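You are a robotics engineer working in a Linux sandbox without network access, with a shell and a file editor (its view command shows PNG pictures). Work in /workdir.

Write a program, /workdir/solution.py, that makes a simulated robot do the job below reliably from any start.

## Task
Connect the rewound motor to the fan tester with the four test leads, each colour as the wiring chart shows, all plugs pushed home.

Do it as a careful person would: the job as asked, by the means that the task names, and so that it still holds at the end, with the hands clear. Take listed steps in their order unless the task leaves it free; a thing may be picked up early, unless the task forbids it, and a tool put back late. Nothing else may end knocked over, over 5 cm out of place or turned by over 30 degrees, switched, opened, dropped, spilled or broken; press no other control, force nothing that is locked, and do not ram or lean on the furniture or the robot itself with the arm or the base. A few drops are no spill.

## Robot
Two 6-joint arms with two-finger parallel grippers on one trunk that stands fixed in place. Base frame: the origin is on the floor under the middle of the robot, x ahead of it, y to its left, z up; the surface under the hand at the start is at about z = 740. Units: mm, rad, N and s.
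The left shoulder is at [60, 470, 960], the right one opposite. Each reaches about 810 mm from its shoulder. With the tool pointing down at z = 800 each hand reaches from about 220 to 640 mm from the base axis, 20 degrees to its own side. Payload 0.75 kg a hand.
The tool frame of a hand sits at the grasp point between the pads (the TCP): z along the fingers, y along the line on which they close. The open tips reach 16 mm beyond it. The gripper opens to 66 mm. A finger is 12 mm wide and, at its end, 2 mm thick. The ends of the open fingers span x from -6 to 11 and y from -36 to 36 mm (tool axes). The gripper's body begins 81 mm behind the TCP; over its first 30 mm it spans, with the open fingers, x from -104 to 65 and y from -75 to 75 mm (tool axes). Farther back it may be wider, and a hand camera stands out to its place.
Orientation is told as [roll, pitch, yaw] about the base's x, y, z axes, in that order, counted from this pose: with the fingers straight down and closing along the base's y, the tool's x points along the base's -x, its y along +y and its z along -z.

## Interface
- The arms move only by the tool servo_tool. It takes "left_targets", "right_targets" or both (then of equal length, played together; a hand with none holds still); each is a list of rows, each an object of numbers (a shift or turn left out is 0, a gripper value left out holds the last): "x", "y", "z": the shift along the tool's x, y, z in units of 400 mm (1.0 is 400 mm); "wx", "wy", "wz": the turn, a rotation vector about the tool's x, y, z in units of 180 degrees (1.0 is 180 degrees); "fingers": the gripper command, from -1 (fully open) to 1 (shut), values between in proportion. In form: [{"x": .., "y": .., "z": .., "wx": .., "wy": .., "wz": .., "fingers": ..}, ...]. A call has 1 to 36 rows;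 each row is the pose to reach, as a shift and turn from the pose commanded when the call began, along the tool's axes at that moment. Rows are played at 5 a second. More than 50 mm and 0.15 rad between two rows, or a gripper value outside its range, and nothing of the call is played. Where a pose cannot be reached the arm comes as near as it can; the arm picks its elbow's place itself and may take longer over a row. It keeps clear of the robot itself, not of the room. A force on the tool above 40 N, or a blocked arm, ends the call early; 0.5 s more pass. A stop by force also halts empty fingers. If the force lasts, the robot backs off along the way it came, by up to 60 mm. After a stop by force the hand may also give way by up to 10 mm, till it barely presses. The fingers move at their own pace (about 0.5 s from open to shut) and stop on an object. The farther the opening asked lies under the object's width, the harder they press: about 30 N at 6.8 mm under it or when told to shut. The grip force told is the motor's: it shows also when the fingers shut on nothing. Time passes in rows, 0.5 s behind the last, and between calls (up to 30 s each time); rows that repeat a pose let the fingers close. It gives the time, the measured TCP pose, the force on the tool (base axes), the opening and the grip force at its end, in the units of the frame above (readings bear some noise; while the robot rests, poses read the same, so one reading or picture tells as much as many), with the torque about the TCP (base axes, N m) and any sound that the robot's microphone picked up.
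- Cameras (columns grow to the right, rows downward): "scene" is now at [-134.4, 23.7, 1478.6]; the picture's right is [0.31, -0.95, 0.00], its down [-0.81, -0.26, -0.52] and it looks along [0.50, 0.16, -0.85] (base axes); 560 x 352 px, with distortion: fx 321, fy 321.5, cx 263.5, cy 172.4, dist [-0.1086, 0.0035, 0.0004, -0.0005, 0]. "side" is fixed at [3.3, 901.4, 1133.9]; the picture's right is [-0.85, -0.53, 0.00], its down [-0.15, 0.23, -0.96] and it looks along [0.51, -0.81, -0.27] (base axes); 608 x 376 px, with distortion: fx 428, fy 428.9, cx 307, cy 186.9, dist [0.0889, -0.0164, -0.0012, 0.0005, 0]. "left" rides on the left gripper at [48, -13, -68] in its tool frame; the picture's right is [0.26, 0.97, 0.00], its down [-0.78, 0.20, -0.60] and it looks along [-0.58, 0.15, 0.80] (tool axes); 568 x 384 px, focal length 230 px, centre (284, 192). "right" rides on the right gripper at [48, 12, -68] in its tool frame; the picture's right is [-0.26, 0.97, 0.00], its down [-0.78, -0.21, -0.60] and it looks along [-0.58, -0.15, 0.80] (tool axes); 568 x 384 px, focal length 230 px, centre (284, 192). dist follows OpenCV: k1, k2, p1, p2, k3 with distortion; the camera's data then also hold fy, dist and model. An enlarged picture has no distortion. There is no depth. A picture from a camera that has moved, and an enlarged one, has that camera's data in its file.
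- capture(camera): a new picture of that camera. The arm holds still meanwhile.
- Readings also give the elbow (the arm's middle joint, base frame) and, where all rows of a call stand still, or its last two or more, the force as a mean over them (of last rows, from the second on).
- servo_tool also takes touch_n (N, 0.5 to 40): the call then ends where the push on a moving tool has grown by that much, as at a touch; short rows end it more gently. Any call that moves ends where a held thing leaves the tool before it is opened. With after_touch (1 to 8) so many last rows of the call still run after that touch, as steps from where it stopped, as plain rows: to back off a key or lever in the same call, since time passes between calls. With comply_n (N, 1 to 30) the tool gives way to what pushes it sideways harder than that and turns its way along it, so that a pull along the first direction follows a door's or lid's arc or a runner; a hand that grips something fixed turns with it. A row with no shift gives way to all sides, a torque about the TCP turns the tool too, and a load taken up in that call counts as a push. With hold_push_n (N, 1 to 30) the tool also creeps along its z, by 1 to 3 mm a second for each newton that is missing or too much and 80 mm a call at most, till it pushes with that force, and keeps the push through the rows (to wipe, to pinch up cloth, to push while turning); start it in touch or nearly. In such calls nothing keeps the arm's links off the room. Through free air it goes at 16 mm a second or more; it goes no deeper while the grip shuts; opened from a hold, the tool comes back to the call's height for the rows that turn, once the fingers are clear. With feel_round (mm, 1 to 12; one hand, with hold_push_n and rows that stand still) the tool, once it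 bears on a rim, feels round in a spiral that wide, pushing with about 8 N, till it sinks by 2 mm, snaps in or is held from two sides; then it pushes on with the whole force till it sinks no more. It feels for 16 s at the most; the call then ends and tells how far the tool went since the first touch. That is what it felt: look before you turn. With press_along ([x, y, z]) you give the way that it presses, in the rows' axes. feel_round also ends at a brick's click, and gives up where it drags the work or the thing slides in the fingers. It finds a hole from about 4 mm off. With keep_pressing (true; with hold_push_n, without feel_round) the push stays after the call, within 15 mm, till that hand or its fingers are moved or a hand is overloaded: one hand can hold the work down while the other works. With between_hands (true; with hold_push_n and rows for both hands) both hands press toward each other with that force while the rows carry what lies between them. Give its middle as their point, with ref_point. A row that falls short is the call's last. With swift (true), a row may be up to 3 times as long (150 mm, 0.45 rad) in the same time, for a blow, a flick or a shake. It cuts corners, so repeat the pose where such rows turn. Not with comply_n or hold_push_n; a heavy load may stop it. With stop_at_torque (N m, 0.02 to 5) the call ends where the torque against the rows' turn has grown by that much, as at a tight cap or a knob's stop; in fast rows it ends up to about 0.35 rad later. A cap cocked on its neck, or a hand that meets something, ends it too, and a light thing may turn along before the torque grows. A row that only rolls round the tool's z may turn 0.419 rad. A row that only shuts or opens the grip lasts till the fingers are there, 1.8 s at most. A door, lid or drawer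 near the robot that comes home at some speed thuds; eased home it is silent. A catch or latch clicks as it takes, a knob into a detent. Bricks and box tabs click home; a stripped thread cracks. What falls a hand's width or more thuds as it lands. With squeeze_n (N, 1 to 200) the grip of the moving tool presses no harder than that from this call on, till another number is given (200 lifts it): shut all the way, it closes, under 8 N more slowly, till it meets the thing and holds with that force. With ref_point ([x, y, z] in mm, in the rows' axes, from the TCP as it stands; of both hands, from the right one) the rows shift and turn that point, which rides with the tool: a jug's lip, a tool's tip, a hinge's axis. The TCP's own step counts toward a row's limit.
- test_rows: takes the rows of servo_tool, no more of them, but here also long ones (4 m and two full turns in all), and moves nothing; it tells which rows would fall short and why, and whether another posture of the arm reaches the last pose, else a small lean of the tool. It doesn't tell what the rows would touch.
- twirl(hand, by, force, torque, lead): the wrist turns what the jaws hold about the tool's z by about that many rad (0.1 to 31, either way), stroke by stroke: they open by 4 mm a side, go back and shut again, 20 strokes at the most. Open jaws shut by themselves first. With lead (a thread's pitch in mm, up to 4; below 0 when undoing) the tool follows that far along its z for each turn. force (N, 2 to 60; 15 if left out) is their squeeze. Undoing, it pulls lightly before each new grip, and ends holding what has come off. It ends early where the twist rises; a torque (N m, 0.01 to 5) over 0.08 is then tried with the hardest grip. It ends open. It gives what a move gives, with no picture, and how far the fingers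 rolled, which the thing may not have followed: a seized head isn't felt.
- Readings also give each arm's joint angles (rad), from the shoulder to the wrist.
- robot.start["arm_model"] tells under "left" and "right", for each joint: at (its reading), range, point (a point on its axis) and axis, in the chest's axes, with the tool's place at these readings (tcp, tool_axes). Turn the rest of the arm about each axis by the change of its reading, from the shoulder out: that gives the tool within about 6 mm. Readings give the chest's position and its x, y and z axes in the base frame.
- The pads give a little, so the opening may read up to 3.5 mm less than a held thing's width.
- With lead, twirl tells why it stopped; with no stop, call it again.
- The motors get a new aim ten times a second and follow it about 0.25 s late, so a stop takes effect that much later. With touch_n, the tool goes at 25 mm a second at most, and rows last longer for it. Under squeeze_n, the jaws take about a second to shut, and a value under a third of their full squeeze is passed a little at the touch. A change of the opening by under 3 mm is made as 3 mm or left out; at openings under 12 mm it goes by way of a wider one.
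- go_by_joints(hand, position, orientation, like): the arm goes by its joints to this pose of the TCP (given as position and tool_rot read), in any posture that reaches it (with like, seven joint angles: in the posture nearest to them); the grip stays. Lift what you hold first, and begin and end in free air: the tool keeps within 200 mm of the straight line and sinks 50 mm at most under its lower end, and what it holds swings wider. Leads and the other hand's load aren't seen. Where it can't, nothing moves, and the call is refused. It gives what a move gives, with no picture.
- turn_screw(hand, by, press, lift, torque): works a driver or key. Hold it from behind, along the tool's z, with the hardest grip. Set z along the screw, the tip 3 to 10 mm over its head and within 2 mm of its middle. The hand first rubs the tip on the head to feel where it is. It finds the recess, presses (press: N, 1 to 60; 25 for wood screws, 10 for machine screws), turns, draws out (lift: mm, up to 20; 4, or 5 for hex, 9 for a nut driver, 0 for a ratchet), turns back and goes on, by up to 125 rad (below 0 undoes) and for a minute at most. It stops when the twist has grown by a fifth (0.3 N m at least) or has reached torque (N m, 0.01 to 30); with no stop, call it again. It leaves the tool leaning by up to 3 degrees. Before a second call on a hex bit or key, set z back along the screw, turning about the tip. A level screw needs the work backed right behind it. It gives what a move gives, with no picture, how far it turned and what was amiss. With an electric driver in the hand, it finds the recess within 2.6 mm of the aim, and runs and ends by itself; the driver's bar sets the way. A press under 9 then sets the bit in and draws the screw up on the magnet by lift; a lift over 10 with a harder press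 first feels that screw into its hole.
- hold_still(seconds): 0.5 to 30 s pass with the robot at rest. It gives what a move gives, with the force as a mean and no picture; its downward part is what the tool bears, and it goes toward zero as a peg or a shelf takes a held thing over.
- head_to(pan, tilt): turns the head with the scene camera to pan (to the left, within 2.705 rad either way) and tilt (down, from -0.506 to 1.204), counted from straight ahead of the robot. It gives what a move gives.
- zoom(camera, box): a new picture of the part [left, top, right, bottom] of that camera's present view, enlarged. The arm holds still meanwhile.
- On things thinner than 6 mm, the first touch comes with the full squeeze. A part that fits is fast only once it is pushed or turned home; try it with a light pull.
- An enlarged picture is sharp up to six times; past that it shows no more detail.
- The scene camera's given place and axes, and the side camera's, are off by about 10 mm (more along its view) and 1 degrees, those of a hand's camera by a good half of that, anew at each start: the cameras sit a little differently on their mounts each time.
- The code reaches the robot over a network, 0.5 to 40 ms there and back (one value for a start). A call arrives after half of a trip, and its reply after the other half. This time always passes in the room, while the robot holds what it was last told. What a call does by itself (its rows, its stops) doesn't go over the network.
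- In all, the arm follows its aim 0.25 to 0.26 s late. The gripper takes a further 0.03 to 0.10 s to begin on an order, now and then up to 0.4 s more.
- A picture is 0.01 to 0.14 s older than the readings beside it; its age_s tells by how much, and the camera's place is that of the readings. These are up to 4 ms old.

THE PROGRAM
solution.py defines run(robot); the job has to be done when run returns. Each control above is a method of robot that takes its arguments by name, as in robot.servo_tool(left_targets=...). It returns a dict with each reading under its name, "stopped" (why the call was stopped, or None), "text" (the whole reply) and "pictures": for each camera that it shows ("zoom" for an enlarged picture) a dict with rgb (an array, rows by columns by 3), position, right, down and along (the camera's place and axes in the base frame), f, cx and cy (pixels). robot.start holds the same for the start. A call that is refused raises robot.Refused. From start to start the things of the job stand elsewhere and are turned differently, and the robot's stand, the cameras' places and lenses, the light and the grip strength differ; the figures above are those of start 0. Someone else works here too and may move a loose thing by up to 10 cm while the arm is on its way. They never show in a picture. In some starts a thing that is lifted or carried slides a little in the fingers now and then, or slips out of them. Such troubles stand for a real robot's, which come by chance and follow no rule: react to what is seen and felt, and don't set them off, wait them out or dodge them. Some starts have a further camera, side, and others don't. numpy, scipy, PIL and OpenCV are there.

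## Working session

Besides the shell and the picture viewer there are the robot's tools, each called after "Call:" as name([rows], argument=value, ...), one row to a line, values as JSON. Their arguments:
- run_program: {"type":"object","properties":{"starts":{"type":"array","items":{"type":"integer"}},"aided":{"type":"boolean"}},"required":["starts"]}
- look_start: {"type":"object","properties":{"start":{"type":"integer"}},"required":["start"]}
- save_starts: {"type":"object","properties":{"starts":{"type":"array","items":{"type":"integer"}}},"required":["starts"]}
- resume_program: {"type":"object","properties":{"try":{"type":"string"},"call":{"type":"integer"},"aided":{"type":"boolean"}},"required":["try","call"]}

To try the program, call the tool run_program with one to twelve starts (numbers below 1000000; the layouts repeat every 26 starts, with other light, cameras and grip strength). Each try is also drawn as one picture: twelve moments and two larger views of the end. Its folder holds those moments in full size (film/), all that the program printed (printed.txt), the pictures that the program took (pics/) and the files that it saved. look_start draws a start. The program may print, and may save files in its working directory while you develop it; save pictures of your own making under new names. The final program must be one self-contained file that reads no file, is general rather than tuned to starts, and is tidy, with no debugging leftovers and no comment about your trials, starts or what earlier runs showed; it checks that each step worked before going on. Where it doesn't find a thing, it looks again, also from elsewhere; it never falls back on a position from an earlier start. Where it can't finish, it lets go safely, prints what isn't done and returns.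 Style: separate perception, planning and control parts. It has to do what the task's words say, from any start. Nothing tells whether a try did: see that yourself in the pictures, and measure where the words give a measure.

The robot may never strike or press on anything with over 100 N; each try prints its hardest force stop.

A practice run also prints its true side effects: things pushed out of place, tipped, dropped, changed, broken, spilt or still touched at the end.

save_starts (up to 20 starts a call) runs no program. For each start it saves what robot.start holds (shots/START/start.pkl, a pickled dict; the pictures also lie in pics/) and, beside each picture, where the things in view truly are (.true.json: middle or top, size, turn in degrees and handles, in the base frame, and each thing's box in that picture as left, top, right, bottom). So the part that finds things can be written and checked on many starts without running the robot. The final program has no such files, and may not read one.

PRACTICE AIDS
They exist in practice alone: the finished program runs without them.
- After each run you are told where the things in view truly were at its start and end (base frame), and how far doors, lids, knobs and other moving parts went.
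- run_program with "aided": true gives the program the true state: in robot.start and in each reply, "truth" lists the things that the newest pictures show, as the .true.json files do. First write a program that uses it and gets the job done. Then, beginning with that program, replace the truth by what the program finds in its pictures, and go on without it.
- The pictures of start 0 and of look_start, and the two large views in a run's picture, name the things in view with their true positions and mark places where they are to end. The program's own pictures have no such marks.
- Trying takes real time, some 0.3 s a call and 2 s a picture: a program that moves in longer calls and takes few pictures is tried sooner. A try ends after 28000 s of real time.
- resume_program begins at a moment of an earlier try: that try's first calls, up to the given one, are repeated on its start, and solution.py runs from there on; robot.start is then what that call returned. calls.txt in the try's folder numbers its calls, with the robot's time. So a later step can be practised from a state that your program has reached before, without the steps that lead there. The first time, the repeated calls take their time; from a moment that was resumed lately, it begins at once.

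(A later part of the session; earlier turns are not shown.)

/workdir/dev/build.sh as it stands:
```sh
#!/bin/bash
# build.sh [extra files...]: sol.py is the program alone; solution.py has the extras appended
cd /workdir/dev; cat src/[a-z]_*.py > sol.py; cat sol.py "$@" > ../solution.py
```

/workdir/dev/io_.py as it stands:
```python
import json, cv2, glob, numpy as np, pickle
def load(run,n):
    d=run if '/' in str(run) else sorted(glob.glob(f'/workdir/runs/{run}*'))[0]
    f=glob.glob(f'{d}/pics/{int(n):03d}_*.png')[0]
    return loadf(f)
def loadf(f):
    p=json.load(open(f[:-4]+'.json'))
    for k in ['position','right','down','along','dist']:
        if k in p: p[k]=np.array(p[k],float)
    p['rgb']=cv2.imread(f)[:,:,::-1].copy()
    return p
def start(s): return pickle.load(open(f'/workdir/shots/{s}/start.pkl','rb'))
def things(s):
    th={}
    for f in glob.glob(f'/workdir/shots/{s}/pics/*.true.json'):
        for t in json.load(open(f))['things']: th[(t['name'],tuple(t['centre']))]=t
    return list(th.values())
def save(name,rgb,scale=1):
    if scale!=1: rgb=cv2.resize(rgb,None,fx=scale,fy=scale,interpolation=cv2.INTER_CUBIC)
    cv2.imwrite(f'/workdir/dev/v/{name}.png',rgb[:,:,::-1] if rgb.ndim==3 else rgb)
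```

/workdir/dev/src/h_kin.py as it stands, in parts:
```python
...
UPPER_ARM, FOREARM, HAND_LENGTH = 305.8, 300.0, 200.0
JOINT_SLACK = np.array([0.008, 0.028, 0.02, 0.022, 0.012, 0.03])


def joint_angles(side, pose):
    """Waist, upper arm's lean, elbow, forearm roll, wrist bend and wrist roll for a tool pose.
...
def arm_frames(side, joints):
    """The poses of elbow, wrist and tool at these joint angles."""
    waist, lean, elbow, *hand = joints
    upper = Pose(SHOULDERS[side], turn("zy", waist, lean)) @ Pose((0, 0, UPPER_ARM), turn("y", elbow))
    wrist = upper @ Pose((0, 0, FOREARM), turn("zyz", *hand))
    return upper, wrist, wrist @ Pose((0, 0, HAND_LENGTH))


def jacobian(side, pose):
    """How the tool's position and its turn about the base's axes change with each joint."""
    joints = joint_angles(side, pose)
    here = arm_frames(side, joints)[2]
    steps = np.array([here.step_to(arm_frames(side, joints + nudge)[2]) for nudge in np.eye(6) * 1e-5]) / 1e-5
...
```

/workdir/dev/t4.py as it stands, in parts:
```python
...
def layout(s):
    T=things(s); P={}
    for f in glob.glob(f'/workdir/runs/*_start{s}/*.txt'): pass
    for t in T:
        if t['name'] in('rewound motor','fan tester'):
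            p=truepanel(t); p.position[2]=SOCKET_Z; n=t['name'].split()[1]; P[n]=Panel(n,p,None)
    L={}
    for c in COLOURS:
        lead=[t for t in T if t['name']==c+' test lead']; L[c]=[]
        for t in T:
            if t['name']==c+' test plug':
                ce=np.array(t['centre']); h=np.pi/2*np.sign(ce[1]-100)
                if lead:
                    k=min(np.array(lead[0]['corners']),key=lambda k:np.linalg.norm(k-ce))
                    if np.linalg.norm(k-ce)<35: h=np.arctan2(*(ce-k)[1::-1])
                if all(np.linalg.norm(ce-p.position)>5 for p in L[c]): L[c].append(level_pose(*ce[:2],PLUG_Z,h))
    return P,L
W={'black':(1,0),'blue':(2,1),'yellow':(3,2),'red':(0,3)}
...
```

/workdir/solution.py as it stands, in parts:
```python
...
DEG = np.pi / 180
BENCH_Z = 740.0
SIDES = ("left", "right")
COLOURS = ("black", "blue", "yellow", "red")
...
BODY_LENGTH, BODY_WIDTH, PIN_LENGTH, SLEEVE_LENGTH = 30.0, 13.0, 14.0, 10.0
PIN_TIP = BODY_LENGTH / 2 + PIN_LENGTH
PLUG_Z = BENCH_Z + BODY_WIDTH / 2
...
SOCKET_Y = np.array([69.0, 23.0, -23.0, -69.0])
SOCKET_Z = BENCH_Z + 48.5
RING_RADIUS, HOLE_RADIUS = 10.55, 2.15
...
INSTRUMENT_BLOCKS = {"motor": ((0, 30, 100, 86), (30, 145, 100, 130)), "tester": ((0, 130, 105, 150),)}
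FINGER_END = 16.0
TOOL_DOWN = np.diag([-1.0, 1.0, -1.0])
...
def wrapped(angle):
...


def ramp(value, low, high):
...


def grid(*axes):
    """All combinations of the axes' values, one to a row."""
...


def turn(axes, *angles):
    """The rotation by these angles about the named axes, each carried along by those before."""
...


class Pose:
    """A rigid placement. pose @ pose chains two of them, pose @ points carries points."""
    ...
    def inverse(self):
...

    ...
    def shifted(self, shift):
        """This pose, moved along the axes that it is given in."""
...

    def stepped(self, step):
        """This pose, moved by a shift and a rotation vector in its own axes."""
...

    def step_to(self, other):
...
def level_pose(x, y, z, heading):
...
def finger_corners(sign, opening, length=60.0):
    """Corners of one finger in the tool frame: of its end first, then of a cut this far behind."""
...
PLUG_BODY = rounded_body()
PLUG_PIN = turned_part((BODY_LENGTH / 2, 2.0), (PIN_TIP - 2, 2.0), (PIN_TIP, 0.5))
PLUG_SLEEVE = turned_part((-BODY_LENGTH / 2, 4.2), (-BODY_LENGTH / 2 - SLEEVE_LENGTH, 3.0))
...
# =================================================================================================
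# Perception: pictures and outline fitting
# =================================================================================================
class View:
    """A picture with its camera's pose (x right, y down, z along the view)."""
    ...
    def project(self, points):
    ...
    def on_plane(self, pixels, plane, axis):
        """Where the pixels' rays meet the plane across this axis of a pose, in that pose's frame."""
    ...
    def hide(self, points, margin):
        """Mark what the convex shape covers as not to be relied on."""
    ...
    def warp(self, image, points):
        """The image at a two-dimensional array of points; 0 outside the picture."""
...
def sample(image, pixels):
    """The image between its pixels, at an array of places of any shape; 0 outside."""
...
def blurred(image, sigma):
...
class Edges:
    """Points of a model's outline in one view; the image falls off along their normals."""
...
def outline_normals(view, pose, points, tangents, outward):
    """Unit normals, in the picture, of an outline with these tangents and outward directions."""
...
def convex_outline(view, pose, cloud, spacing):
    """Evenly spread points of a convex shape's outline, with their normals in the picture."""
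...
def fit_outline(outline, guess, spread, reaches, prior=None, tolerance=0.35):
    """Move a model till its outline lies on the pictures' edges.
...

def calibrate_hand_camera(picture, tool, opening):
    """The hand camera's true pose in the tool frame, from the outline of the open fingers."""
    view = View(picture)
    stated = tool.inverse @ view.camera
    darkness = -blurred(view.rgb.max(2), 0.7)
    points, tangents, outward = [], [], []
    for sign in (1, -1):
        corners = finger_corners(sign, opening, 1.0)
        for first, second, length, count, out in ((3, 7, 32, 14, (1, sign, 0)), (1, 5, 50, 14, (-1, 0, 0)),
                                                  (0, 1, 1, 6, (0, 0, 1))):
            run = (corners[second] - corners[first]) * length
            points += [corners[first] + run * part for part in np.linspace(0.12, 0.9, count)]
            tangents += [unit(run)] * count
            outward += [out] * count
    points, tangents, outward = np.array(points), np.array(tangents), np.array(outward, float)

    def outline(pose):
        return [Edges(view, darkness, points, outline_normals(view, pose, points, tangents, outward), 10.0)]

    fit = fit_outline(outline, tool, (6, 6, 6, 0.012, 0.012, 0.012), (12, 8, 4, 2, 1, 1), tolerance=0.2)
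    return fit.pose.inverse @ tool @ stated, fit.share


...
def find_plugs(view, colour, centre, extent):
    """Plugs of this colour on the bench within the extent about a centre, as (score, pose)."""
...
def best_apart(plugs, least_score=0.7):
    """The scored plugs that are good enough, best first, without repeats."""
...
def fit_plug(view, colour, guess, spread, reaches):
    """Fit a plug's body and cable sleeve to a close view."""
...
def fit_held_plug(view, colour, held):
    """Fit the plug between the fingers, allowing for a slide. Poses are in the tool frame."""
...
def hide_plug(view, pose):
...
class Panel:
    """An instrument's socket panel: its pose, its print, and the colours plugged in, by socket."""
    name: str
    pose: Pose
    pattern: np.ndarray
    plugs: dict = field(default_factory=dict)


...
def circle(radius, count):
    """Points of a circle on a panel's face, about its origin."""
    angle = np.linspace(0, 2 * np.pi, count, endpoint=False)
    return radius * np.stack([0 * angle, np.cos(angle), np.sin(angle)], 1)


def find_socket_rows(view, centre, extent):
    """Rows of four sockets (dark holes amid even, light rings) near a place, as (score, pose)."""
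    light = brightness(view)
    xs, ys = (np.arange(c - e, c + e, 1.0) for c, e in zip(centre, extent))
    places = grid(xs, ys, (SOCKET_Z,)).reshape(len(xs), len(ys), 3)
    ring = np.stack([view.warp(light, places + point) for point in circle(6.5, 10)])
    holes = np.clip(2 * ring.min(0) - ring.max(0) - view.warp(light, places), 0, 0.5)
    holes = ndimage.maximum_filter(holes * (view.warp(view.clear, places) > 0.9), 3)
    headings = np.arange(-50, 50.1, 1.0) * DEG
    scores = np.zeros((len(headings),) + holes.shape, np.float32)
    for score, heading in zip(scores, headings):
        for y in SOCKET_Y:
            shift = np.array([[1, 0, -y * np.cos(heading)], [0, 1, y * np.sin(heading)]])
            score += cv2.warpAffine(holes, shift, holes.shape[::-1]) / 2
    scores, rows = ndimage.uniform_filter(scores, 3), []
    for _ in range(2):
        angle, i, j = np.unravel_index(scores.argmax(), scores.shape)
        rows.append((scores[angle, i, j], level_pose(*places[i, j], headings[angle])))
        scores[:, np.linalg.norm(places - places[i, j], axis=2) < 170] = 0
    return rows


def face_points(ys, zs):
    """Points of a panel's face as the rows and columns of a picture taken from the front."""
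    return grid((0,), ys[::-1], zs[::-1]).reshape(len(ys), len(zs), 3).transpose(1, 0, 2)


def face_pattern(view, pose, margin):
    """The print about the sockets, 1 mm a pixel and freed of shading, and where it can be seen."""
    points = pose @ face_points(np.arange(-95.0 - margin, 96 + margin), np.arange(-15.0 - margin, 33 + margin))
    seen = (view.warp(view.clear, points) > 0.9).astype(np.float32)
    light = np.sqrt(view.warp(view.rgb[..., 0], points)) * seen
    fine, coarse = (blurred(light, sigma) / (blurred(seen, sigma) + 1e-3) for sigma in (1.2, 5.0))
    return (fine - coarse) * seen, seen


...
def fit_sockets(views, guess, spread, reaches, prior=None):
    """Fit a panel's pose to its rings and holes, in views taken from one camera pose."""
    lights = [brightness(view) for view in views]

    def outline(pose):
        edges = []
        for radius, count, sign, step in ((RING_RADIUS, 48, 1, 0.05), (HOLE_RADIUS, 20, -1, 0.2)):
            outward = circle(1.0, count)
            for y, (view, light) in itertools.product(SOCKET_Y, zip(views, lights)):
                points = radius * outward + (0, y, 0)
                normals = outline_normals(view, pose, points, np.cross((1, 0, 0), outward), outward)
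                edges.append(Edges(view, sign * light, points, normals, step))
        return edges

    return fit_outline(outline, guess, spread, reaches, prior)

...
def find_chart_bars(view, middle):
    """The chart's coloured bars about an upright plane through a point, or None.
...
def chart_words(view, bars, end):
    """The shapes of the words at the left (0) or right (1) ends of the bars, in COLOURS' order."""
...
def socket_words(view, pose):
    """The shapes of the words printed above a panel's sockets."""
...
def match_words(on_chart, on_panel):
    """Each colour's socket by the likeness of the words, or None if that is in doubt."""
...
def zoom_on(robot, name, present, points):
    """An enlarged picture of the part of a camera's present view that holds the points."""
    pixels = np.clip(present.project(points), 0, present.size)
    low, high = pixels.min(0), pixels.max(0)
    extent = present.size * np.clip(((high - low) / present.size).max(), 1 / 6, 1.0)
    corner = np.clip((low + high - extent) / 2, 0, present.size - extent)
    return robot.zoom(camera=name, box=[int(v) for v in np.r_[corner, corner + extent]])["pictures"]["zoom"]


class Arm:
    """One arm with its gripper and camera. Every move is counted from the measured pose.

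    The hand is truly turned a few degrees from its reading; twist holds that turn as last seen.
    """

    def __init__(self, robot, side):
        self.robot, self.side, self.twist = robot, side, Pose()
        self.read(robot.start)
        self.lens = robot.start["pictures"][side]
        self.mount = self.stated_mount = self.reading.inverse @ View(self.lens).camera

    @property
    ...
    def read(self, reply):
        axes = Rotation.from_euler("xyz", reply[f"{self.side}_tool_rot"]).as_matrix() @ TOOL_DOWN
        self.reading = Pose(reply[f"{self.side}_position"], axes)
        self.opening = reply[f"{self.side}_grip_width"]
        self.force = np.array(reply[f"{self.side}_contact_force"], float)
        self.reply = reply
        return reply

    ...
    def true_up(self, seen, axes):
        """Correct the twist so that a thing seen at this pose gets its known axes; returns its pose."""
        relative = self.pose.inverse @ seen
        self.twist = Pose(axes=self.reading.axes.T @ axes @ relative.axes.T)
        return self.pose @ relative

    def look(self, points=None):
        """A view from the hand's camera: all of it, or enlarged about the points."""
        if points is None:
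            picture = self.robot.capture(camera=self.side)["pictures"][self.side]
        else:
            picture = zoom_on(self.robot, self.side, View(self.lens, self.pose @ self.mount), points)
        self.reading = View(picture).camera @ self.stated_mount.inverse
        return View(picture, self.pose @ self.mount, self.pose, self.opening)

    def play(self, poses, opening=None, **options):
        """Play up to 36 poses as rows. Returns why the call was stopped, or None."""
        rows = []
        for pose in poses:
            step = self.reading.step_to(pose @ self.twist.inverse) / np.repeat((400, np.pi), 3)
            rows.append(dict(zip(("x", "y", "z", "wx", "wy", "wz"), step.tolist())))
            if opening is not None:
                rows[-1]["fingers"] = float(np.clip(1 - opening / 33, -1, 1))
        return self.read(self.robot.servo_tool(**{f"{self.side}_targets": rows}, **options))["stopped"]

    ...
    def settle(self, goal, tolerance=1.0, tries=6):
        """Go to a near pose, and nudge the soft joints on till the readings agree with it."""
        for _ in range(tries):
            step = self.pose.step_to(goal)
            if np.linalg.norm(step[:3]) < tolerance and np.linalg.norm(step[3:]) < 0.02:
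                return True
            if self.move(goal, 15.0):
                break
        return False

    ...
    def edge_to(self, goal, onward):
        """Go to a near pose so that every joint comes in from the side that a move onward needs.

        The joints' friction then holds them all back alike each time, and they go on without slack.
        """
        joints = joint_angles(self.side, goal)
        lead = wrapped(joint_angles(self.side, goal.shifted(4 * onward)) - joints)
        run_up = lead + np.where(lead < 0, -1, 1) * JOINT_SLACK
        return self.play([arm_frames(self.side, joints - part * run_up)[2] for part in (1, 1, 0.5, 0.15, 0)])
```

```bash
cd /workdir/dev; cat > src/d_panel.py <<'E'

# =================================================================================================
# Perception: socket panels
# =================================================================================================

@dataclass
class Panel:
    """An instrument's socket panel: its pose, its print, and the colours plugged in, by socket."""
    name: str
    pose: Pose
    pattern: np.ndarray
    words: np.ndarray
    plugs: dict = field(default_factory=dict)


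def facing(face, socket, roll, gap, above=0.0):
    """The pose of a plug that points at a socket with its tip this gap before a panel's face."""
    return face @ Pose((-PIN_TIP - gap, SOCKET_Y[socket], above), turn("x", roll))


def hide_standing_plugs(view, face, sockets):
    for socket in sockets:
        view.hide(face @ grid((-44, 0), SOCKET_Y[socket] + np.array((-8, 8)), (-8, 8)), 0.5)


def circle(radius, count):
    """Points of a circle on a panel's face, about its origin."""
    angle = np.linspace(0, 2 * np.pi, count, endpoint=False)
    return radius * np.stack([0 * angle, np.cos(angle), np.sin(angle)], 1)


def find_socket_rows(view, centre, extent):
    """Rows of four sockets (dark holes amid even, light rings) near a place, as (score, pose)."""
    light = np.log(blurred(view.rgb[..., 0], 0.7) + 4)
    xs, ys = (np.arange(c - e, c + e, 1.0) for c, e in zip(centre, extent))
    places = grid(xs, ys, (SOCKET_Z,)).reshape(len(xs), len(ys), 3)
    ring = np.stack([view.warp(light, places + point) for point in circle(6.5, 10)])
    holes = np.clip(2 * ring.min(0) - ring.max(0) - view.warp(light, places), 0, 0.5)
    holes = ndimage.maximum_filter(holes * (view.warp(view.clear, places) > 0.9), 3)
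    headings = np.arange(-50, 50.1, 1.0) * DEG
    scores = np.zeros((len(headings),) + holes.shape, np.float32)
    for score, heading in zip(scores, headings):
        for y in SOCKET_Y:
            shift = np.array([[1, 0, -y * np.cos(heading)], [0, 1, y * np.sin(heading)]])
            score += cv2.warpAffine(holes, shift, holes.shape[::-1]) / 2
    scores, rows = ndimage.uniform_filter(scores, 3), []
    for _ in range(2):
        angle, i, j = np.unravel_index(scores.argmax(), scores.shape)
        rows.append((scores[angle, i, j], level_pose(*places[i, j], headings[angle])))
        scores[:, np.linalg.norm(places - places[i, j], axis=2) < 170] = 0
    return best_apart(rows, 0.8)


def face_points(ys, zs):
    """Points of a panel's face as the rows and columns of a picture taken from the front."""
    return np.stack(np.broadcast_arrays(0.0, ys[None, ::-1], zs[::-1, None]), -1)


def face_pattern(view, pose, margin=(0, 0)):
    """The print about the sockets, 1 mm a pixel and freed of shading, and where it can be seen."""
    aside, up = margin
    pixels = view.project(pose @ face_points(np.arange(-95.0 - aside, 96 + aside), np.arange(-15.0 - up, 33 + up)))
    seen = (sample(view.clear, pixels) > 0.9).astype(np.float32)
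    light = np.sqrt(sample(view.rgb[..., 0], pixels)) * seen
    fine, coarse = (blurred(light, sigma) / (blurred(seen, sigma) + 1e-3) for sigma in (1.2, 5.0))
    return (fine - coarse) * seen, seen


def match_face(view, panel, guess, reach):
    """Where a panel's print shows within reach (aside, up) of a guess: (correlation, pose)."""
    pattern, weight = panel.pattern.copy(), np.ones_like(panel.pattern)
    for socket in panel.plugs:
        column = int(95 - SOCKET_Y[socket])
        pattern[22:, column - 16:column + 17] = weight[22:, column - 16:column + 17] = 0

    def best_at(depth, roll):
        pose = guess.shifted(depth * (guess.position - view.camera.position)) @ Pose(axes=turn("x", roll * DEG))
        image, seen = face_pattern(view, pose, reach)
        product, shown, power = (cv2.matchTemplate(first, second, cv2.TM_CCORR) for first, second in (
            (image, pattern), (seen, pattern ** 2), (image ** 2, weight)))
        scores = product / np.sqrt(np.maximum(shown, 0.5 * (pattern ** 2).sum()) * np.maximum(power, 1.0))
        row, column = np.unravel_index(scores.argmax(), scores.shape)
        return scores.max(), pose @ Pose((0, reach[0] - column, reach[1] - row)), depth, roll

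    best = (0.0, guess, 0.0, 0.0)
    for depths, rolls in ((np.arange(-0.15, 0.16, 0.05), np.arange(-12, 13, 4)), ((-0.02, 0, 0.02), (-1.5, 0, 1.5))):
        best = max((best_at(*trial) for trial in grid(depths, rolls) + best[2:]), key=lambda match: match[0])
    return best[:2]


def fit_sockets(views, guess, spread, reaches, prior=None):
    """Fit a panel's pose to its rings and holes, in views taken from one camera pose."""
    lights = [blurred(view.rgb[..., 0], 0.7) for view in views]

    def outline(pose):
        edges = []
        for radius, count, sign, step in ((RING_RADIUS, 48, 1, 5.0), (HOLE_RADIUS, 20, -1, 20.0)):
            outward = np.tile(circle(1.0, count), (4, 1))
            points = radius * outward + np.repeat(grid((0,), SOCKET_Y, (0,)), count, 0)
            for view, light in zip(views, lights):
                normals = outline_normals(view, pose, points, np.cross((1, 0, 0), outward), outward)
                edges.append(Edges(view, sign * light, points, normals, step))
        return edges

    return fit_outline(outline, guess, spread, reaches, prior)


def stood_on_bench(view, face):
    """The upright pose, at the sockets' known height, that shows them where this pose does."""
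    ends = view.on_plane(view.project(face @ grid((0,), SOCKET_Y[::3], (0,))), Pose((0, 0, SOCKET_Z)), 2)
    across = ends[0] - ends[1]
    return level_pose(*ends.mean(0)[:2], SOCKET_Z, np.arctan2(-across[0], across[1]))


def fit_upright(view, guess):
    """Fit the pose of a panel that stands on the bench to a view from afar."""
    return stood_on_bench(view, fit_sockets([view], guess, (3, 3, 0.3, 0.003, 0.003, 0.05), (2, 1, 1)).pose)


def describe_panel(view, face):
    """The panel at this pose. The motor's is dark and the tester's light."""
    ring, ground = (np.median(view.warp(view.rgb[..., 1], face @ circle(radius, 12) + face.axes[:, 1] * 23))
                    for radius in (6.5, 15.0))
    name = "motor" if ground < 0.5 * ring else "tester"
    return Panel(name, face, face_pattern(view, face)[0], socket_words(view, face))
E
cat > src/i_plan.py <<'E'

# =================================================================================================
# Planning: grasps, approaches and routes
# =================================================================================================

TILTS = np.array([20, 25, 30, 15, 35]) * DEG
ROLLS = np.arange(-40, 41, 5) * DEG
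SKEWS = np.array([0, -15, 15, -30, 30]) * DEG
SOCKET_OPENING = 24.0


@dataclass
class Box:
    """An obstacle, by its lowest and highest corner in a pose's frame."""
    pose: Pose
    low: tuple
    high: tuple

    @property
    def corners(self):
        return self.pose @ grid(*zip(self.low, self.high))

    def distance(self, points):
        """How near the points come; below 0 if one is inside."""
        local = self.pose.inverse @ points
        beyond = np.maximum(self.low - local, local - self.high)
        return (np.linalg.norm(np.maximum(beyond, 0), axis=-1) + np.minimum(beyond.max(-1), 0)).min()


ROBOT_DECK = Box(Pose(), (-400, -700, 0), (172, 700, 833))


def obstacles(panels):
    """The robot's deck, the instruments and the plugs that stand in them."""
    boxes, foot = [ROBOT_DECK], BENCH_Z - SOCKET_Z
    for panel in panels:
        boxes += [Box(panel.pose, (near, -half, foot), (far, half, foot + top))
                  for near, far, half, top in INSTRUMENT_BLOCKS[panel.name]]
        boxes += [Box(panel.pose, (-42, SOCKET_Y[k] - 7, -7), (0, SOCKET_Y[k] + 7, 7)) for k in panel.plugs]
    return boxes


def block(low, high):
    """Points that fill a box, about 14 mm apart."""
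    return grid(*[np.linspace(a, b, int((b - a) / 14) + 2) for a, b in zip(low, high)])


def hand_points(side):
    """Points that fill the fingers, and the rest of a hand with its cameras, in the tool frame."""
    fingers = [finger_corners(sign, SOCKET_OPENING, back) for sign in (1, -1) for back in range(15, 100, 14)]
    camera = Pose((48, -13 if side == "left" else 13, -68), turn("y", -37 * DEG))
    body = [block((-36, -76, -112), (36, 76, -81)), block((-104, -24, -140), (65, 24, -94)),
            block((-32, -32, -225), (32, 32, -112)), camera @ block((-22, -26, -28), (22, 26, 2))]
    return np.concatenate(fingers), np.concatenate(body)


HAND_POINTS = {side: hand_points(side) for side in SIDES}


def clearance(side, tool, boxes):
    """How far the hand and forearm keep from the boxes and from what lies on the bench.

    The fingers, which the camera guides, count as farther off than they are.
    """
    elbow, wrist, _ = arm_frames(side, joint_angles(side, tool))
    forearm = np.linspace(wrist.position, elbow.position, 12)
    fingers, body = (tool @ points for points in HAND_POINTS[side])
    return min(body[:, 2].min() - BENCH_Z - 6,
               *(min(box.distance(fingers) + 6, box.distance(body), box.distance(forearm) - 35) for box in boxes))


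def strain(side, tool):
    """0 for a pose well within the arm's joint ranges, rising to infinity at their ends."""
    waist, lean, elbow, forearm_roll, bend, wrist_roll = joint_angles(side, tool)
    room = np.array([elbow - 0.33, 1.39 - lean, 2.8 - elbow, bend - 0.15, 2.15 - bend,
                     2.4 - abs(forearm_roll), 2.98 - abs(wrist_roll), 1.9 - abs(waist)])
    return np.inf if room.min() < 0 else (ramp(room, 0.3, 0) ** 2).sum() * 3


def risk(side, tools, boxes):
    """The cost of working at these tool poses: infinite if one can't be reached or collides."""
    cost = max(strain(side, tool) for tool in tools)
    if cost == np.inf:
        return cost
    gap = min(clearance(side, tool, boxes) for tool in tools)
    return np.inf if gap < 5 else cost + 8 * ramp(gap, 26, 5) ** 2


def cheapest(options):
    """Of the (cost, choice) pairs the one with the least cost; (infinity, None) if there is none."""
    return min(options, key=lambda option: option[0], default=(np.inf, None))


@dataclass
class Grasp:
    """How a hand takes a lying plug: leaning back over the cable (tilt), aside (roll), and askew."""
    side: str
    tilt: float
    roll: float = 0.0
    skew: float = 0.0

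    @property
    def opening(self):
        return 23.0 + 16 * abs(np.sin(self.skew)) + 10 * abs(np.sin(self.roll))

    def tool(self, plug, above=0.0):
        """The tool's pose with the open fingers astride the plug, or this far above that."""
        tips = (-1.0, 0, above - 3.0 + self.opening / 2 * abs(np.sin(self.roll)))
        lean = turn("zxy", self.skew, self.roll, -self.tilt) @ TOOL_DOWN
        return plug @ Pose(tips, lean) @ Pose((0, 0, -FINGER_END))

    def standoff(self, plug):
        """The tool's pose for a first look at the plug."""
        return self.tool(plug, 40.0) @ Pose((0, 0, -85))

    @property
    def held(self):
        """The plug's pose in the tool frame once the fingers have closed and squared it up."""
        return Grasp(self.side, self.tilt).tool(Pose()).inverse


def lookout(face, socket, roll):
    """The pose of a held plug from which the hand's camera sees the whole row of sockets."""
    return facing(face, socket, roll, 40.0, 95.0)


def plan_insertion(side, held, face, socket, boxes):
    """The best roll about the pin for bringing a plug so held into a socket: (cost, roll)."""
    options = []
    for roll in sorted(ROLLS, key=abs):
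        cost = (roll / (30 * DEG)) ** 2
        if cost < cheapest(options)[0]:
            plugs = [facing(face, socket, roll, gap) for gap in (-PIN_LENGTH - 2, 15)] + [lookout(face, socket, roll)]
            options.append((cost + risk(side, [plug @ held.inverse for plug in plugs], boxes), roll))
    return cheapest(options)


def plan_grasp(side, tilt, plug, boxes):
    """The best way for a hand to take a lying plug at this tilt: (cost, grasp)."""
    options = []
    for cost, roll, skew in sorted(((roll / (20 * DEG)) ** 2 + (skew / (14 * DEG)) ** 2, roll, skew)
                                   for roll, skew in grid(ROLLS, SKEWS)):
        if cost < cheapest(options)[0]:
            grasp = Grasp(side, tilt, roll, skew)
            tools = [grasp.tool(plug), grasp.tool(plug, 30), grasp.tool(plug, 60), grasp.standoff(plug)]
            options.append((cost + risk(side, tools, boxes), grasp))
    return cheapest(options)


def plan_connection(plug, face, socket, boxes):
    """The best grasp with which a lying plug can be brought into a socket: (cost, grasp)."""
    options = []
    for tilt, side in itertools.product(TILTS, SIDES):
        cost = ((tilt - TILTS[0]) / (8 * DEG)) ** 2
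        cost += plan_insertion(side, Grasp(side, tilt).held, face, socket, boxes)[0]
        if cost < cheapest(options)[0]:
            grasp_cost, grasp = plan_grasp(side, tilt, plug, boxes)
            options.append((cost + grasp_cost, grasp))
    return cheapest(options)


def plan_layover(side, held, face, socket, boxes, taken):
    """A place clear of the taken ones to lay a held plug, from where it can go to its socket."""
    near = facing(face, socket, 0.0, 110.0).position[:2]
    places = grid(np.arange(290, 460, 40), np.arange(-200, 401, 40), np.array([0, -45, 45, -90, 90]) * DEG)
    for x, y, heading in sorted(places, key=lambda at: np.linalg.norm(at[:2] - near) + 40 * abs(at[2])):
        plug = level_pose(x, y, PLUG_Z, heading)
        tools = [plug.shifted((0, 0, above)) @ held.inverse for above in (0, 50)]
        if (all(np.linalg.norm(plug.position - other) > 60 for other in taken) and risk(side, tools, boxes) < 2
                and plan_connection(plug, face, socket, boxes)[0] < 8):
            return plug
    return None


def joint_path(side, poses):
    """Tool poses at short steps while the joints go evenly from each of these poses to the next."""
    path = []
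    for first, second in itertools.pairwise(joint_angles(side, pose) for pose in poses):
        count = int(np.abs(second - first) @ (16, 14, 10, 7, 8, 6)) + 1
        path += [arm_frames(side, joints)[2] for joints in np.linspace(first, second, count + 1)[1:]]
    return path


def plan_route(side, start, goal, boxes):
    """Tool poses that lead to a goal round the boxes, by the least detour up and toward the robot."""
    wanted = min(45.0, *(clearance(side, pose, boxes) - 2 for pose in (start, goal)))
    floor = min(start.position[2], goal.position[2], BENCH_Z + 100) - 5
    detours = grid((0, 60, 130), (0, 60, 130), (0, 60, 120))
    routes = []
    for rise, descent, back in sorted(detours, key=lambda detour: detour @ (1, 1, 1.2)):
        vias = [start.shifted((0, 0, rise)), goal.shifted((0, 0, descent))]
        if back:
            middle = joint_path(side, vias)
            vias.insert(1, middle[len(middle) // 2].shifted((-back, 0, 0)))
        if all(strain(side, via) < np.inf or via.position.tolist() == end.position.tolist()
               for via, end in zip(vias, (start, start, goal) if back else (start, goal))):
            path = joint_path(side, [start, *vias, goal])
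            lack = max(max(wanted - clearance(side, pose, boxes), floor - pose.position[2]) for pose in path)
            routes.append((lack, path))
            if lack <= 0:
                break
    return cheapest(routes)[1]
E
cat > src/m_arm.py <<'E'

# =================================================================================================
# Control: cameras and arms
# =================================================================================================

class Setback(Exception):
    """A step did not work out."""


def cube(centre, half):
    return centre + grid(*[(-half, half)] * 3)


def zoom_on(robot, name, present, points):
    """An enlarged picture of the part of a camera's present view that holds the points."""
    pixels = np.clip(present.project(points), 0, present.size)
    low, high = pixels.min(0), pixels.max(0)
    extent = present.size * np.clip(((high - low) / present.size).max(), 1 / 6, 1.0)
    corner = np.clip((low + high - extent) / 2, 0, present.size - extent)
    return robot.zoom(camera=name, box=[int(v) for v in np.r_[corner, corner + extent]])["pictures"]["zoom"]


class Head:
    """The head with the scene camera."""

    def __init__(self, robot):
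        self.robot, self.angles, self.present = robot, None, None

    def aim(self, pan, tilt):
        if self.angles != (pan, tilt):
            self.robot.head_to(pan=pan, tilt=tilt)
            self.angles, self.present = (pan, tilt), View(self.robot.capture(camera="scene")["pictures"]["scene"])

    def look(self, points):
        """A view enlarged about the points."""
        return View(zoom_on(self.robot, "scene", self.present, points))


class Arm:
    """One arm with its gripper and camera. Every move is counted from the measured pose.

    The hand is truly turned a few degrees from its reading; twist holds that turn as last seen.
    """

    def __init__(self, robot, side):
        self.robot, self.side, self.twist, self.snaps = robot, side, Pose(), 0
        self.read(robot.start)
        self.lens = robot.start["pictures"][side]
        self.mount = self.stated_mount = self.reading.inverse @ View(self.lens).camera

    @property
    def pose(self):
        return self.reading @ self.twist

    def read(self, reply):
        axes = Rotation.from_euler("xyz", reply[f"{self.side}_tool_rot"]).as_matrix() @ TOOL_DOWN
        self.reading = Pose(reply[f"{self.side}_position"], axes)
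        self.opening = reply[f"{self.side}_grip_width"]
        self.force = np.array(reply[f"{self.side}_contact_force"], float)
        self.snaps += any(line.startswith("heard") and "snap" in line for line in reply["text"].splitlines())
        for line in reply["text"].splitlines():  #DBG
            if line.startswith("heard"): log("  ", line)  #DBG
        if reply.get("stopped"): log("   stopped:", reply["stopped"][:160])  #DBG

    def calibrate(self):
        """Find where the hand's camera truly sits, from the open fingers. Tells if that worked."""
        picture = self.robot.capture(camera=self.side)["pictures"][self.side]
        mount, share = calibrate_hand_camera(picture, View(picture).camera @ self.stated_mount.inverse, self.opening)
        log("calibrate", self.side, share)  #DBG
        if share > 0.8:
            self.mount = mount
        return share > 0.8

    def true_up(self, seen, axes):
        """Correct the twist so that a thing seen at this pose gets its known axes; returns its pose."""
        relative = self.pose.inverse @ seen
        self.twist = Pose(axes=self.reading.axes.T @ axes @ relative.axes.T)
        return self.pose @ relative

    def look(self, points=None):
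        """A view from the hand's camera: all of it, or enlarged about the points."""
        if points is None:
            picture = self.robot.capture(camera=self.side)["pictures"][self.side]
        else:
            picture = zoom_on(self.robot, self.side, View(self.lens, self.pose @ self.mount), points)
        self.reading = View(picture).camera @ self.stated_mount.inverse
        return View(picture, self.pose @ self.mount, self.pose, self.opening)

    def play(self, poses, opening=None, stride=40.0, **options):
        """Pass through the poses in rows no longer than the stride. Returns why it stopped, or None."""
        poses = [pose @ self.twist.inverse for pose in poses]
        while poses:
            rows, last = [], self.reading
            while poses and len(rows) < 36:
                step = last.step_to(poses[0])
                parts = np.ceil(max(np.linalg.norm(step[:3]) / stride, np.linalg.norm(step[3:]) / 0.13))
                last = last.stepped(step / parts) if parts > 1 else poses.pop(0)
                row = self.reading.step_to(last) / np.repeat((400, np.pi), 3)
                rows.append(dict(zip(("x", "y", "z", "wx", "wy", "wz"), row.tolist())))
                if opening is not None:
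                    rows[-1]["fingers"] = float(np.clip(1 - opening / 33, -1, 1))
            reply = self.robot.servo_tool(**{f"{self.side}_targets": rows}, **options)
            self.read(reply)
            if reply["stopped"] or (poses and np.linalg.norm(self.reading.step_to(last)[:3]) > 60):
                return reply["stopped"] or "the arm fell short"
        return None

    def go(self, *poses, **options):
        """Pass through the poses in free air."""
        stopped = self.play(poses, **options)
        if stopped:
            raise Setback(f"the {self.side} arm was stopped: {stopped}")

    def settle(self, goal, tolerance, tries=3):
        """Go to a near pose, and nudge the soft joints on till the readings agree with it."""
        for _ in range(tries):
            step = self.pose.step_to(goal)
            if np.linalg.norm(step[:3]) < tolerance and np.linalg.norm(step[3:]) < 0.02:
                break
            self.go(goal, stride=15.0)

    def grip(self, opening):
        return self.play([self.pose] * 4, opening)

    def edge_to(self, goal, onward):
        """Go to a near pose so that every joint comes in from the side that a move onward needs.

        The joints' friction then holds them all back alike each time, and they go on without slack.
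        """
        joints = joint_angles(self.side, goal @ self.twist.inverse)
        lead = wrapped(joint_angles(self.side, goal.shifted(4 * onward) @ self.twist.inverse) - joints)
        run_up = lead + np.where(lead < 0, -1, 1) * JOINT_SLACK
        self.go(*[arm_frames(self.side, joints - part * run_up)[2] @ self.twist for part in (1, 1, 0.5, 0.15, 0)])

    def wind(self, turns):
        """Move the joints' aims on by these angles."""
        return self.play([arm_frames(self.side, joint_angles(self.side, self.reading) + turns)[2] @ self.twist])

    def give(self, force, point):
        """The angles by which the soft joints give when the hand exerts a force at a point."""
        wrench = np.r_[force, np.cross(point - self.reading.position, force)]
        return jacobian(self.side, self.reading).T @ wrench / JOINT_STIFFNESS
E
python - <<'E'
s=open('/workdir/dev/src/h_kin.py').read()
s=s.replace('''0.012, 0.03])
''','''0.012, 0.03])
JOINT_STIFFNESS = np.array([60e3, 250e3, 270e3, 25e3, 70e3, 10e3])
''')
open('/workdir/dev/src/h_kin.py','w').write(s)
E
cat > src/p_skills.py <<'E'

# =================================================================================================
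# Control: taking a plug and putting it into a socket
# =================================================================================================

def holds_plug(arm):
    return BODY_WIDTH - 4 < arm.opening < BODY_WIDTH + 1.5


def sight_plug(arm, colour, expected):
    """The plug near its expected pose, as the hand's camera sees it."""
    view = arm.look(cube(expected.position, 60))
    found = find_plugs(view, colour, expected.position[:2], (70, 70))
    log("sight", [(s, p.position - expected.position, wrapped(p.heading - expected.heading) / DEG) for s, p in found])  #DBG
    for score, plug in found:
        if (score > 0.9 and np.linalg.norm(plug.position - expected.position) < 45
                and abs(wrapped(plug.heading - expected.heading)) < 25 * DEG):
            return plug
    raise Setback(f"the {colour} plug is not where it was seen")


def refit_plug(arm, colour, plug, first=False):
    """The lying plug's pose from a close look."""
    view = arm.look(cube(plug.position, 20))
    spread = (10, 10, 8, 0.05, 0.05, 0.2) if first else (4, 4, 3, 0.05, 0.05, 0.05)
    fit = fit_plug(view, colour, level_pose(*plug.position, plug.heading), spread, (4, 2, 1, 1))
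    log("refit", fit.pose.position, Rotation.from_matrix(fit.pose.axes).as_euler("ZXY") / DEG, fit.share, fit.count)  #DBG
    dbg(view, "plug", plugpts(view, fit.pose))  #DBG
    return level_pose(*fit.pose.position, fit.pose.heading) if fit.share > 0.35 else plug


def take_plug(arm, colour, grasp, expected):
    """From the grasp's standoff, pick the plug up. Returns its pose in the tool frame."""
    plug = refit_plug(arm, colour, sight_plug(arm, colour, expected), first=True)
    arm.settle(grasp.tool(plug, 55), 4.0, 2)
    plug = refit_plug(arm, colour, plug, first=True)
    for _ in range(3):
        arm.settle(grasp.tool(plug, 26), 2.0)
        plug = refit_plug(arm, colour, plug)
        arm.settle(grasp.tool(plug, 13), 1.5)
        arm.play([grasp.tool(plug, -8)], stride=4.0, touch_n=4)
        plug = refit_plug(arm, colour, plug)
        along, aside, above = (arm.pose @ (0, 0, FINGER_END) - grasp.tool(plug) @ (0, 0, FINGER_END)) @ plug.axes
        log("astride", along, aside, above, arm.force)  #DBG
        if abs(along) < 4.5 and abs(aside) < 4.5 and above < 4:
            break
        arm.go(arm.pose.shifted((0, 0, 26)), stride=10.0)
    else:
        raise Setback(f"the fingers did not get astride the {colour} plug")
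    held = grasp.held.stepped((-along, 0, -above, 0, 0, 0))
    sink = 1.0 + (grasp.opening - BODY_WIDTH) / 2 * abs(np.sin(grasp.roll))
    arm.play([arm.pose.shifted((0, 0, -sink * part)) for part in (0.3, 0.6, 1, 1)], 0.0)
    log("width", arm.opening, arm.force)  #DBG
    if not holds_plug(arm):
        arm.grip(grasp.opening)
        raise Setback(f"the fingers did not close on the {colour} plug alone")
    arm.go(arm.pose.shifted((0, 0, 25)), arm.pose.shifted((0, 0, 70) - 25 * plug.axes[:, 0]), stride=15.0)
    return refit_held(arm, colour, held)[0]


def refit_held(arm, colour, held):
    """The held plug's pose in the tool frame from a close look, and that view."""
    view = arm.look(cube(arm.pose @ held @ (8, 0, 0), 16))
    fit = fit_held_plug(view, colour, held)
    log("held", fmt(held.step_to(fit.pose)), "abs", fmt(Grasp("left", 20 * DEG).held.step_to(fit.pose)), fit.share, fit.count)  #DBG
    dbg(view, "held", plugpts(view, arm.pose @ fit.pose))  #DBG
    if not holds_plug(arm) or fit.count < 20 or fit.share < 0.4:
        raise Setback(f"the {colour} plug does not sit well in the fingers")
    return fit.pose, view


class Insertion:
    """Brings a held plug from the lookout into its socket.

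    face is the panel's pose as this hand sees it, which is some millimetres from the head's.
    """

    def __init__(self, arm, colour, held, panel, socket, roll):
        self.arm, self.colour, self.held = arm, colour, held
        self.panel, self.socket, self.roll = panel, socket, roll
        self.face, self.bias = panel.pose, np.zeros(3)

    @property
    def inward(self):
        return self.face.axes[:, 0]

    @property
    def tip(self):
        """The pin's tip from the middle of the hole's mouth, in the panel's axes."""
        return self.face.inverse @ self.arm.pose @ self.held @ (PIN_TIP, 0, 0) - (0, SOCKET_Y[self.socket], 0) + self.bias

    def tool_at(self, gap):
        return facing(self.face @ Pose(-self.bias), self.socket, self.roll, gap) @ self.held.inverse

    def run(self):
        snaps = self.arm.snaps
        self.sight_panel()
        self.arm.settle(self.tool_at(15), 4.0, 2)
        self.measure()
        for _ in range(5):
            self.line_up()
            if self.enter():
                break
        else:
            raise Setback(f"the {self.colour} plug did not find its socket")
        for slant in (0.6, 0.9):
            if self.arm.snaps == snaps:
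                self.press(slant)
        self.measure()
        log("RESULT", self.colour, self.panel.name, "snap", self.arm.snaps - snaps, "tip", self.tip)  #DBG
        self.arm.grip(SOCKET_OPENING)
        self.panel.plugs[self.socket] = self.colour
        log("opened", self.tip, self.arm.force)  #DBG
        self.arm.go(self.arm.pose @ Pose((0, 0, -70)), stride=15.0)
        self.arm.look(cube(facing(self.face, self.socket, 0, -PIN_LENGTH).position, 25))  #DBG

    def sight_panel(self):
        view = self.arm.look(self.face @ grid((0,), (-125, 125), (-40, 55)))
        hide_plug(view, self.arm.pose @ self.held)
        likeness, face = match_face(view, self.panel, self.face, (100, 36))
        hide_standing_plugs(view, face, self.panel.plugs)
        fit = fit_sockets([view], face, (20, 20, 20, 0.1, 0.1, 0.1), (3, 2, 1, 1), self.face)
        dbg(view, "high", ringpts(fit.pose))  #DBG
        log("lookout", likeness, fmt(self.face.step_to(fit.pose)), fit.share, fit.count)  #DBG
        if likeness < 0.5 or fit.share < 0.4:
            raise Setback(f"the {self.panel.name}'s sockets are not where they were seen")
        self.face = self.arm.true_up(fit.pose, self.face.axes)
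        log("twist", fmt(Pose().step_to(self.arm.twist)))  #DBG

    def measure(self):
        """Look at the plug and the sockets anew."""
        wide = self.arm.look(self.face @ grid((0,), (-85, 85), (-15, 15)))
        self.held, close = refit_held(self.arm, self.colour, self.held)
        for view in (wide, close):
            hide_plug(view, self.arm.pose @ self.held)
            hide_standing_plugs(view, self.face, self.panel.plugs)
        fit = fit_sockets([close, wide], self.face, (4, 4, 4, 0.015, 0.015, 0.015), (6, 4, 2, 1, 1))
        dbg(close, "near", ringpts(fit.pose) + plugpts(close, self.arm.pose @ self.held)); dbg(wide, "wide", ringpts(fit.pose))  #DBG
        log("measure", fmt(self.face.step_to(fit.pose)), fit.share, fit.count)  #DBG
        if fit.share < 0.35:
            raise Setback(f"the {self.panel.name}'s sockets are out of sight")
        self.face = fit.pose
        log("  tip", self.tip)  #DBG

    def line_up(self):
        """Bring the pin just before the hole."""
        for _ in range(3):
            for attempt in range(4):
                self.arm.edge_to(self.tool_at(5), self.inward)
                log("  edge", self.tip, self.tool_at(5).step_to(self.arm.pose)[3:] / DEG)  #DBG
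                if np.linalg.norm(self.tip[1:]) < 0.6:
                    break
            self.measure()
            if np.linalg.norm(self.tip[1:]) < 1.0:
                break

    def enter(self):
        """Move the pin in gently. If it meets the face instead, learn from where, and draw back."""
        self.arm.play([self.tool_at(0), self.tool_at(-10)], stride=2.5)
        log("entered?", self.tip, self.arm.force @ self.face.axes)  #DBG
        self.measure()
        if self.tip[0] > 4:
            return True
        sight = (self.arm.pose @ self.held @ (PIN_TIP, 0, 0) - self.arm.pose @ self.arm.mount.position) @ self.face.axes
        self.bias -= sight * np.clip(self.tip[0], -3, 3) / sight[0]
        log("MISSED, bias", self.bias, self.tip)  #DBG
        self.arm.go(self.arm.pose.shifted(-16 * self.inward), stride=8.0)
        return False

    def press(self, slant):
        """Push harder by steps till the plug snaps home, then let the arm go slack.

        The push slants downward, which holds the light instrument fast on the bench.
        """
        arm, snaps = self.arm, self.arm.snaps
        start, wound = joint_angles(arm.side, arm.reading), np.zeros(6)
        for force in range(2, 36, 2):
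            turns = arm.give(2 * (self.inward - (0, 0, slant)), arm.pose @ self.held.position)
            stopped = arm.wind(turns)
            wound += turns
            log("  press", force, self.tip, arm.force @ self.face.axes)  #DBG
            if stopped:
                return
            if arm.snaps > snaps or self.tip[0] > PIN_LENGTH + 8:
                break
        arm.wind(joint_angles(arm.side, arm.reading) - start - wound)
        log("  slack", self.tip, arm.force @ self.face.axes)  #DBG
E
cat > src/t_job.py <<'E'

# =================================================================================================
# The job
# =================================================================================================

HEAD_AIMS = ((0.08, 0.8), (0.45, 0.75), (-0.3, 0.75))
PARKING = {side: Pose((320, 540 * sign, 1000), TOOL_DOWN) for side, sign in zip(SIDES, (1, -1))}
HAND_STATIONS = (("left", 230, 420), ("left", 230, 200), ("left", 330, 60),
                 ("right", 230, -330), ("right", 230, -120), ("right", 330, -200))
BENCH_MIDDLE, BENCH_EXTENT = (420, 90), (250, 560)
LEAD_REACH = 450.0


class Job:
    """What is known of the bench, and the steps that connect the leads."""

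    def __init__(self, robot):
        self.head = Head(robot)
        self.arms = {side: Arm(robot, side) for side in SIDES}
        self.panels = {}
        self.sockets = {}

    @property
    def boxes(self):
        return obstacles(self.panels.values())

    def run(self):
        self.get_ready()
        self.find_panels()
        self.read_chart()
        for colour in sorted(COLOURS, key=self.sockets["tester"].get):
            self.connect_lead(colour)

    # ---- moving about

    def travel(self, arm, goal, **options):
        arm.go(*plan_route(arm.side, arm.pose, goal, self.boxes), **options)

    def park(self, arm):
        if np.linalg.norm(arm.pose.position - PARKING[arm.side].position) > 40:
            self.travel(arm, PARKING[arm.side])

    def get_ready(self):
        """Calibrate each hand's camera over the bare bench, and clear the head's view."""
        for arm, sign in zip(self.arms.values(), (1, -1)):
            for x, y in ((360, 400), (300, 300), (380, 500)):
                self.travel(arm, Pose((x, y * sign, 950), TOOL_DOWN), opening=66.0)
                if arm.calibrate():
                    break
            self.park(arm)

    # ---- looking

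    def cameras(self):
        """Cameras to search with, one after another; each is brought into place first."""
        self.head.aim(*HEAD_AIMS[0])
        yield self.head
        for side, x, y in HAND_STATIONS:
            for other in self.arms.values():
                if other.side != side:
                    self.park(other)
            self.travel(self.arms[side], Pose((x, y, 950), TOOL_DOWN), opening=66.0)
            yield self.arms[side]
        self.park(self.arms[side])
        for aim in HEAD_AIMS[1:]:
            self.head.aim(*aim)
            yield self.head

    def find_panels(self):
        for camera in self.cameras():
            for y in (80, 280, -120):
                view = camera.look(grid((380, 660), (y - 190, y + 190), (SOCKET_Z,)))
                for score, face in find_socket_rows(view, (520, y), (190, 230)):
                    if all(np.linalg.norm(face.position - p.pose.position) > 100 for p in self.panels.values()):
                        close = camera.look(face @ grid((0,), (-120, 120), (-30, 45)))
                        for _, face in find_socket_rows(close, face.position[:2], (40, 130)):
                            panel = describe_panel(close, fit_upright(close, face))
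                            self.panels.setdefault(panel.name, panel)
                            log("panel", panel.name, score, panel.pose.position, panel.pose.heading / DEG)  #DBG
                if len(self.panels) == 2:
                    return
        raise Setback("the motor's and the tester's sockets were not both found")

    def read_chart(self):
        middle = np.mean([panel.pose.position for panel in self.panels.values()], 0) + (260, 0, 150)
        for camera in self.cameras():
            bars = find_chart_bars(camera.look(middle + grid((0,), (-450, 450), (-180, 220))), middle)
            if bars:
                view = camera.look(np.concatenate([cube(end, 115) * (0, 1, 1) + (middle[0], 0, 0)
                                                   for bar in bars.values() for end in bar]))
                bars = find_chart_bars(view, middle)
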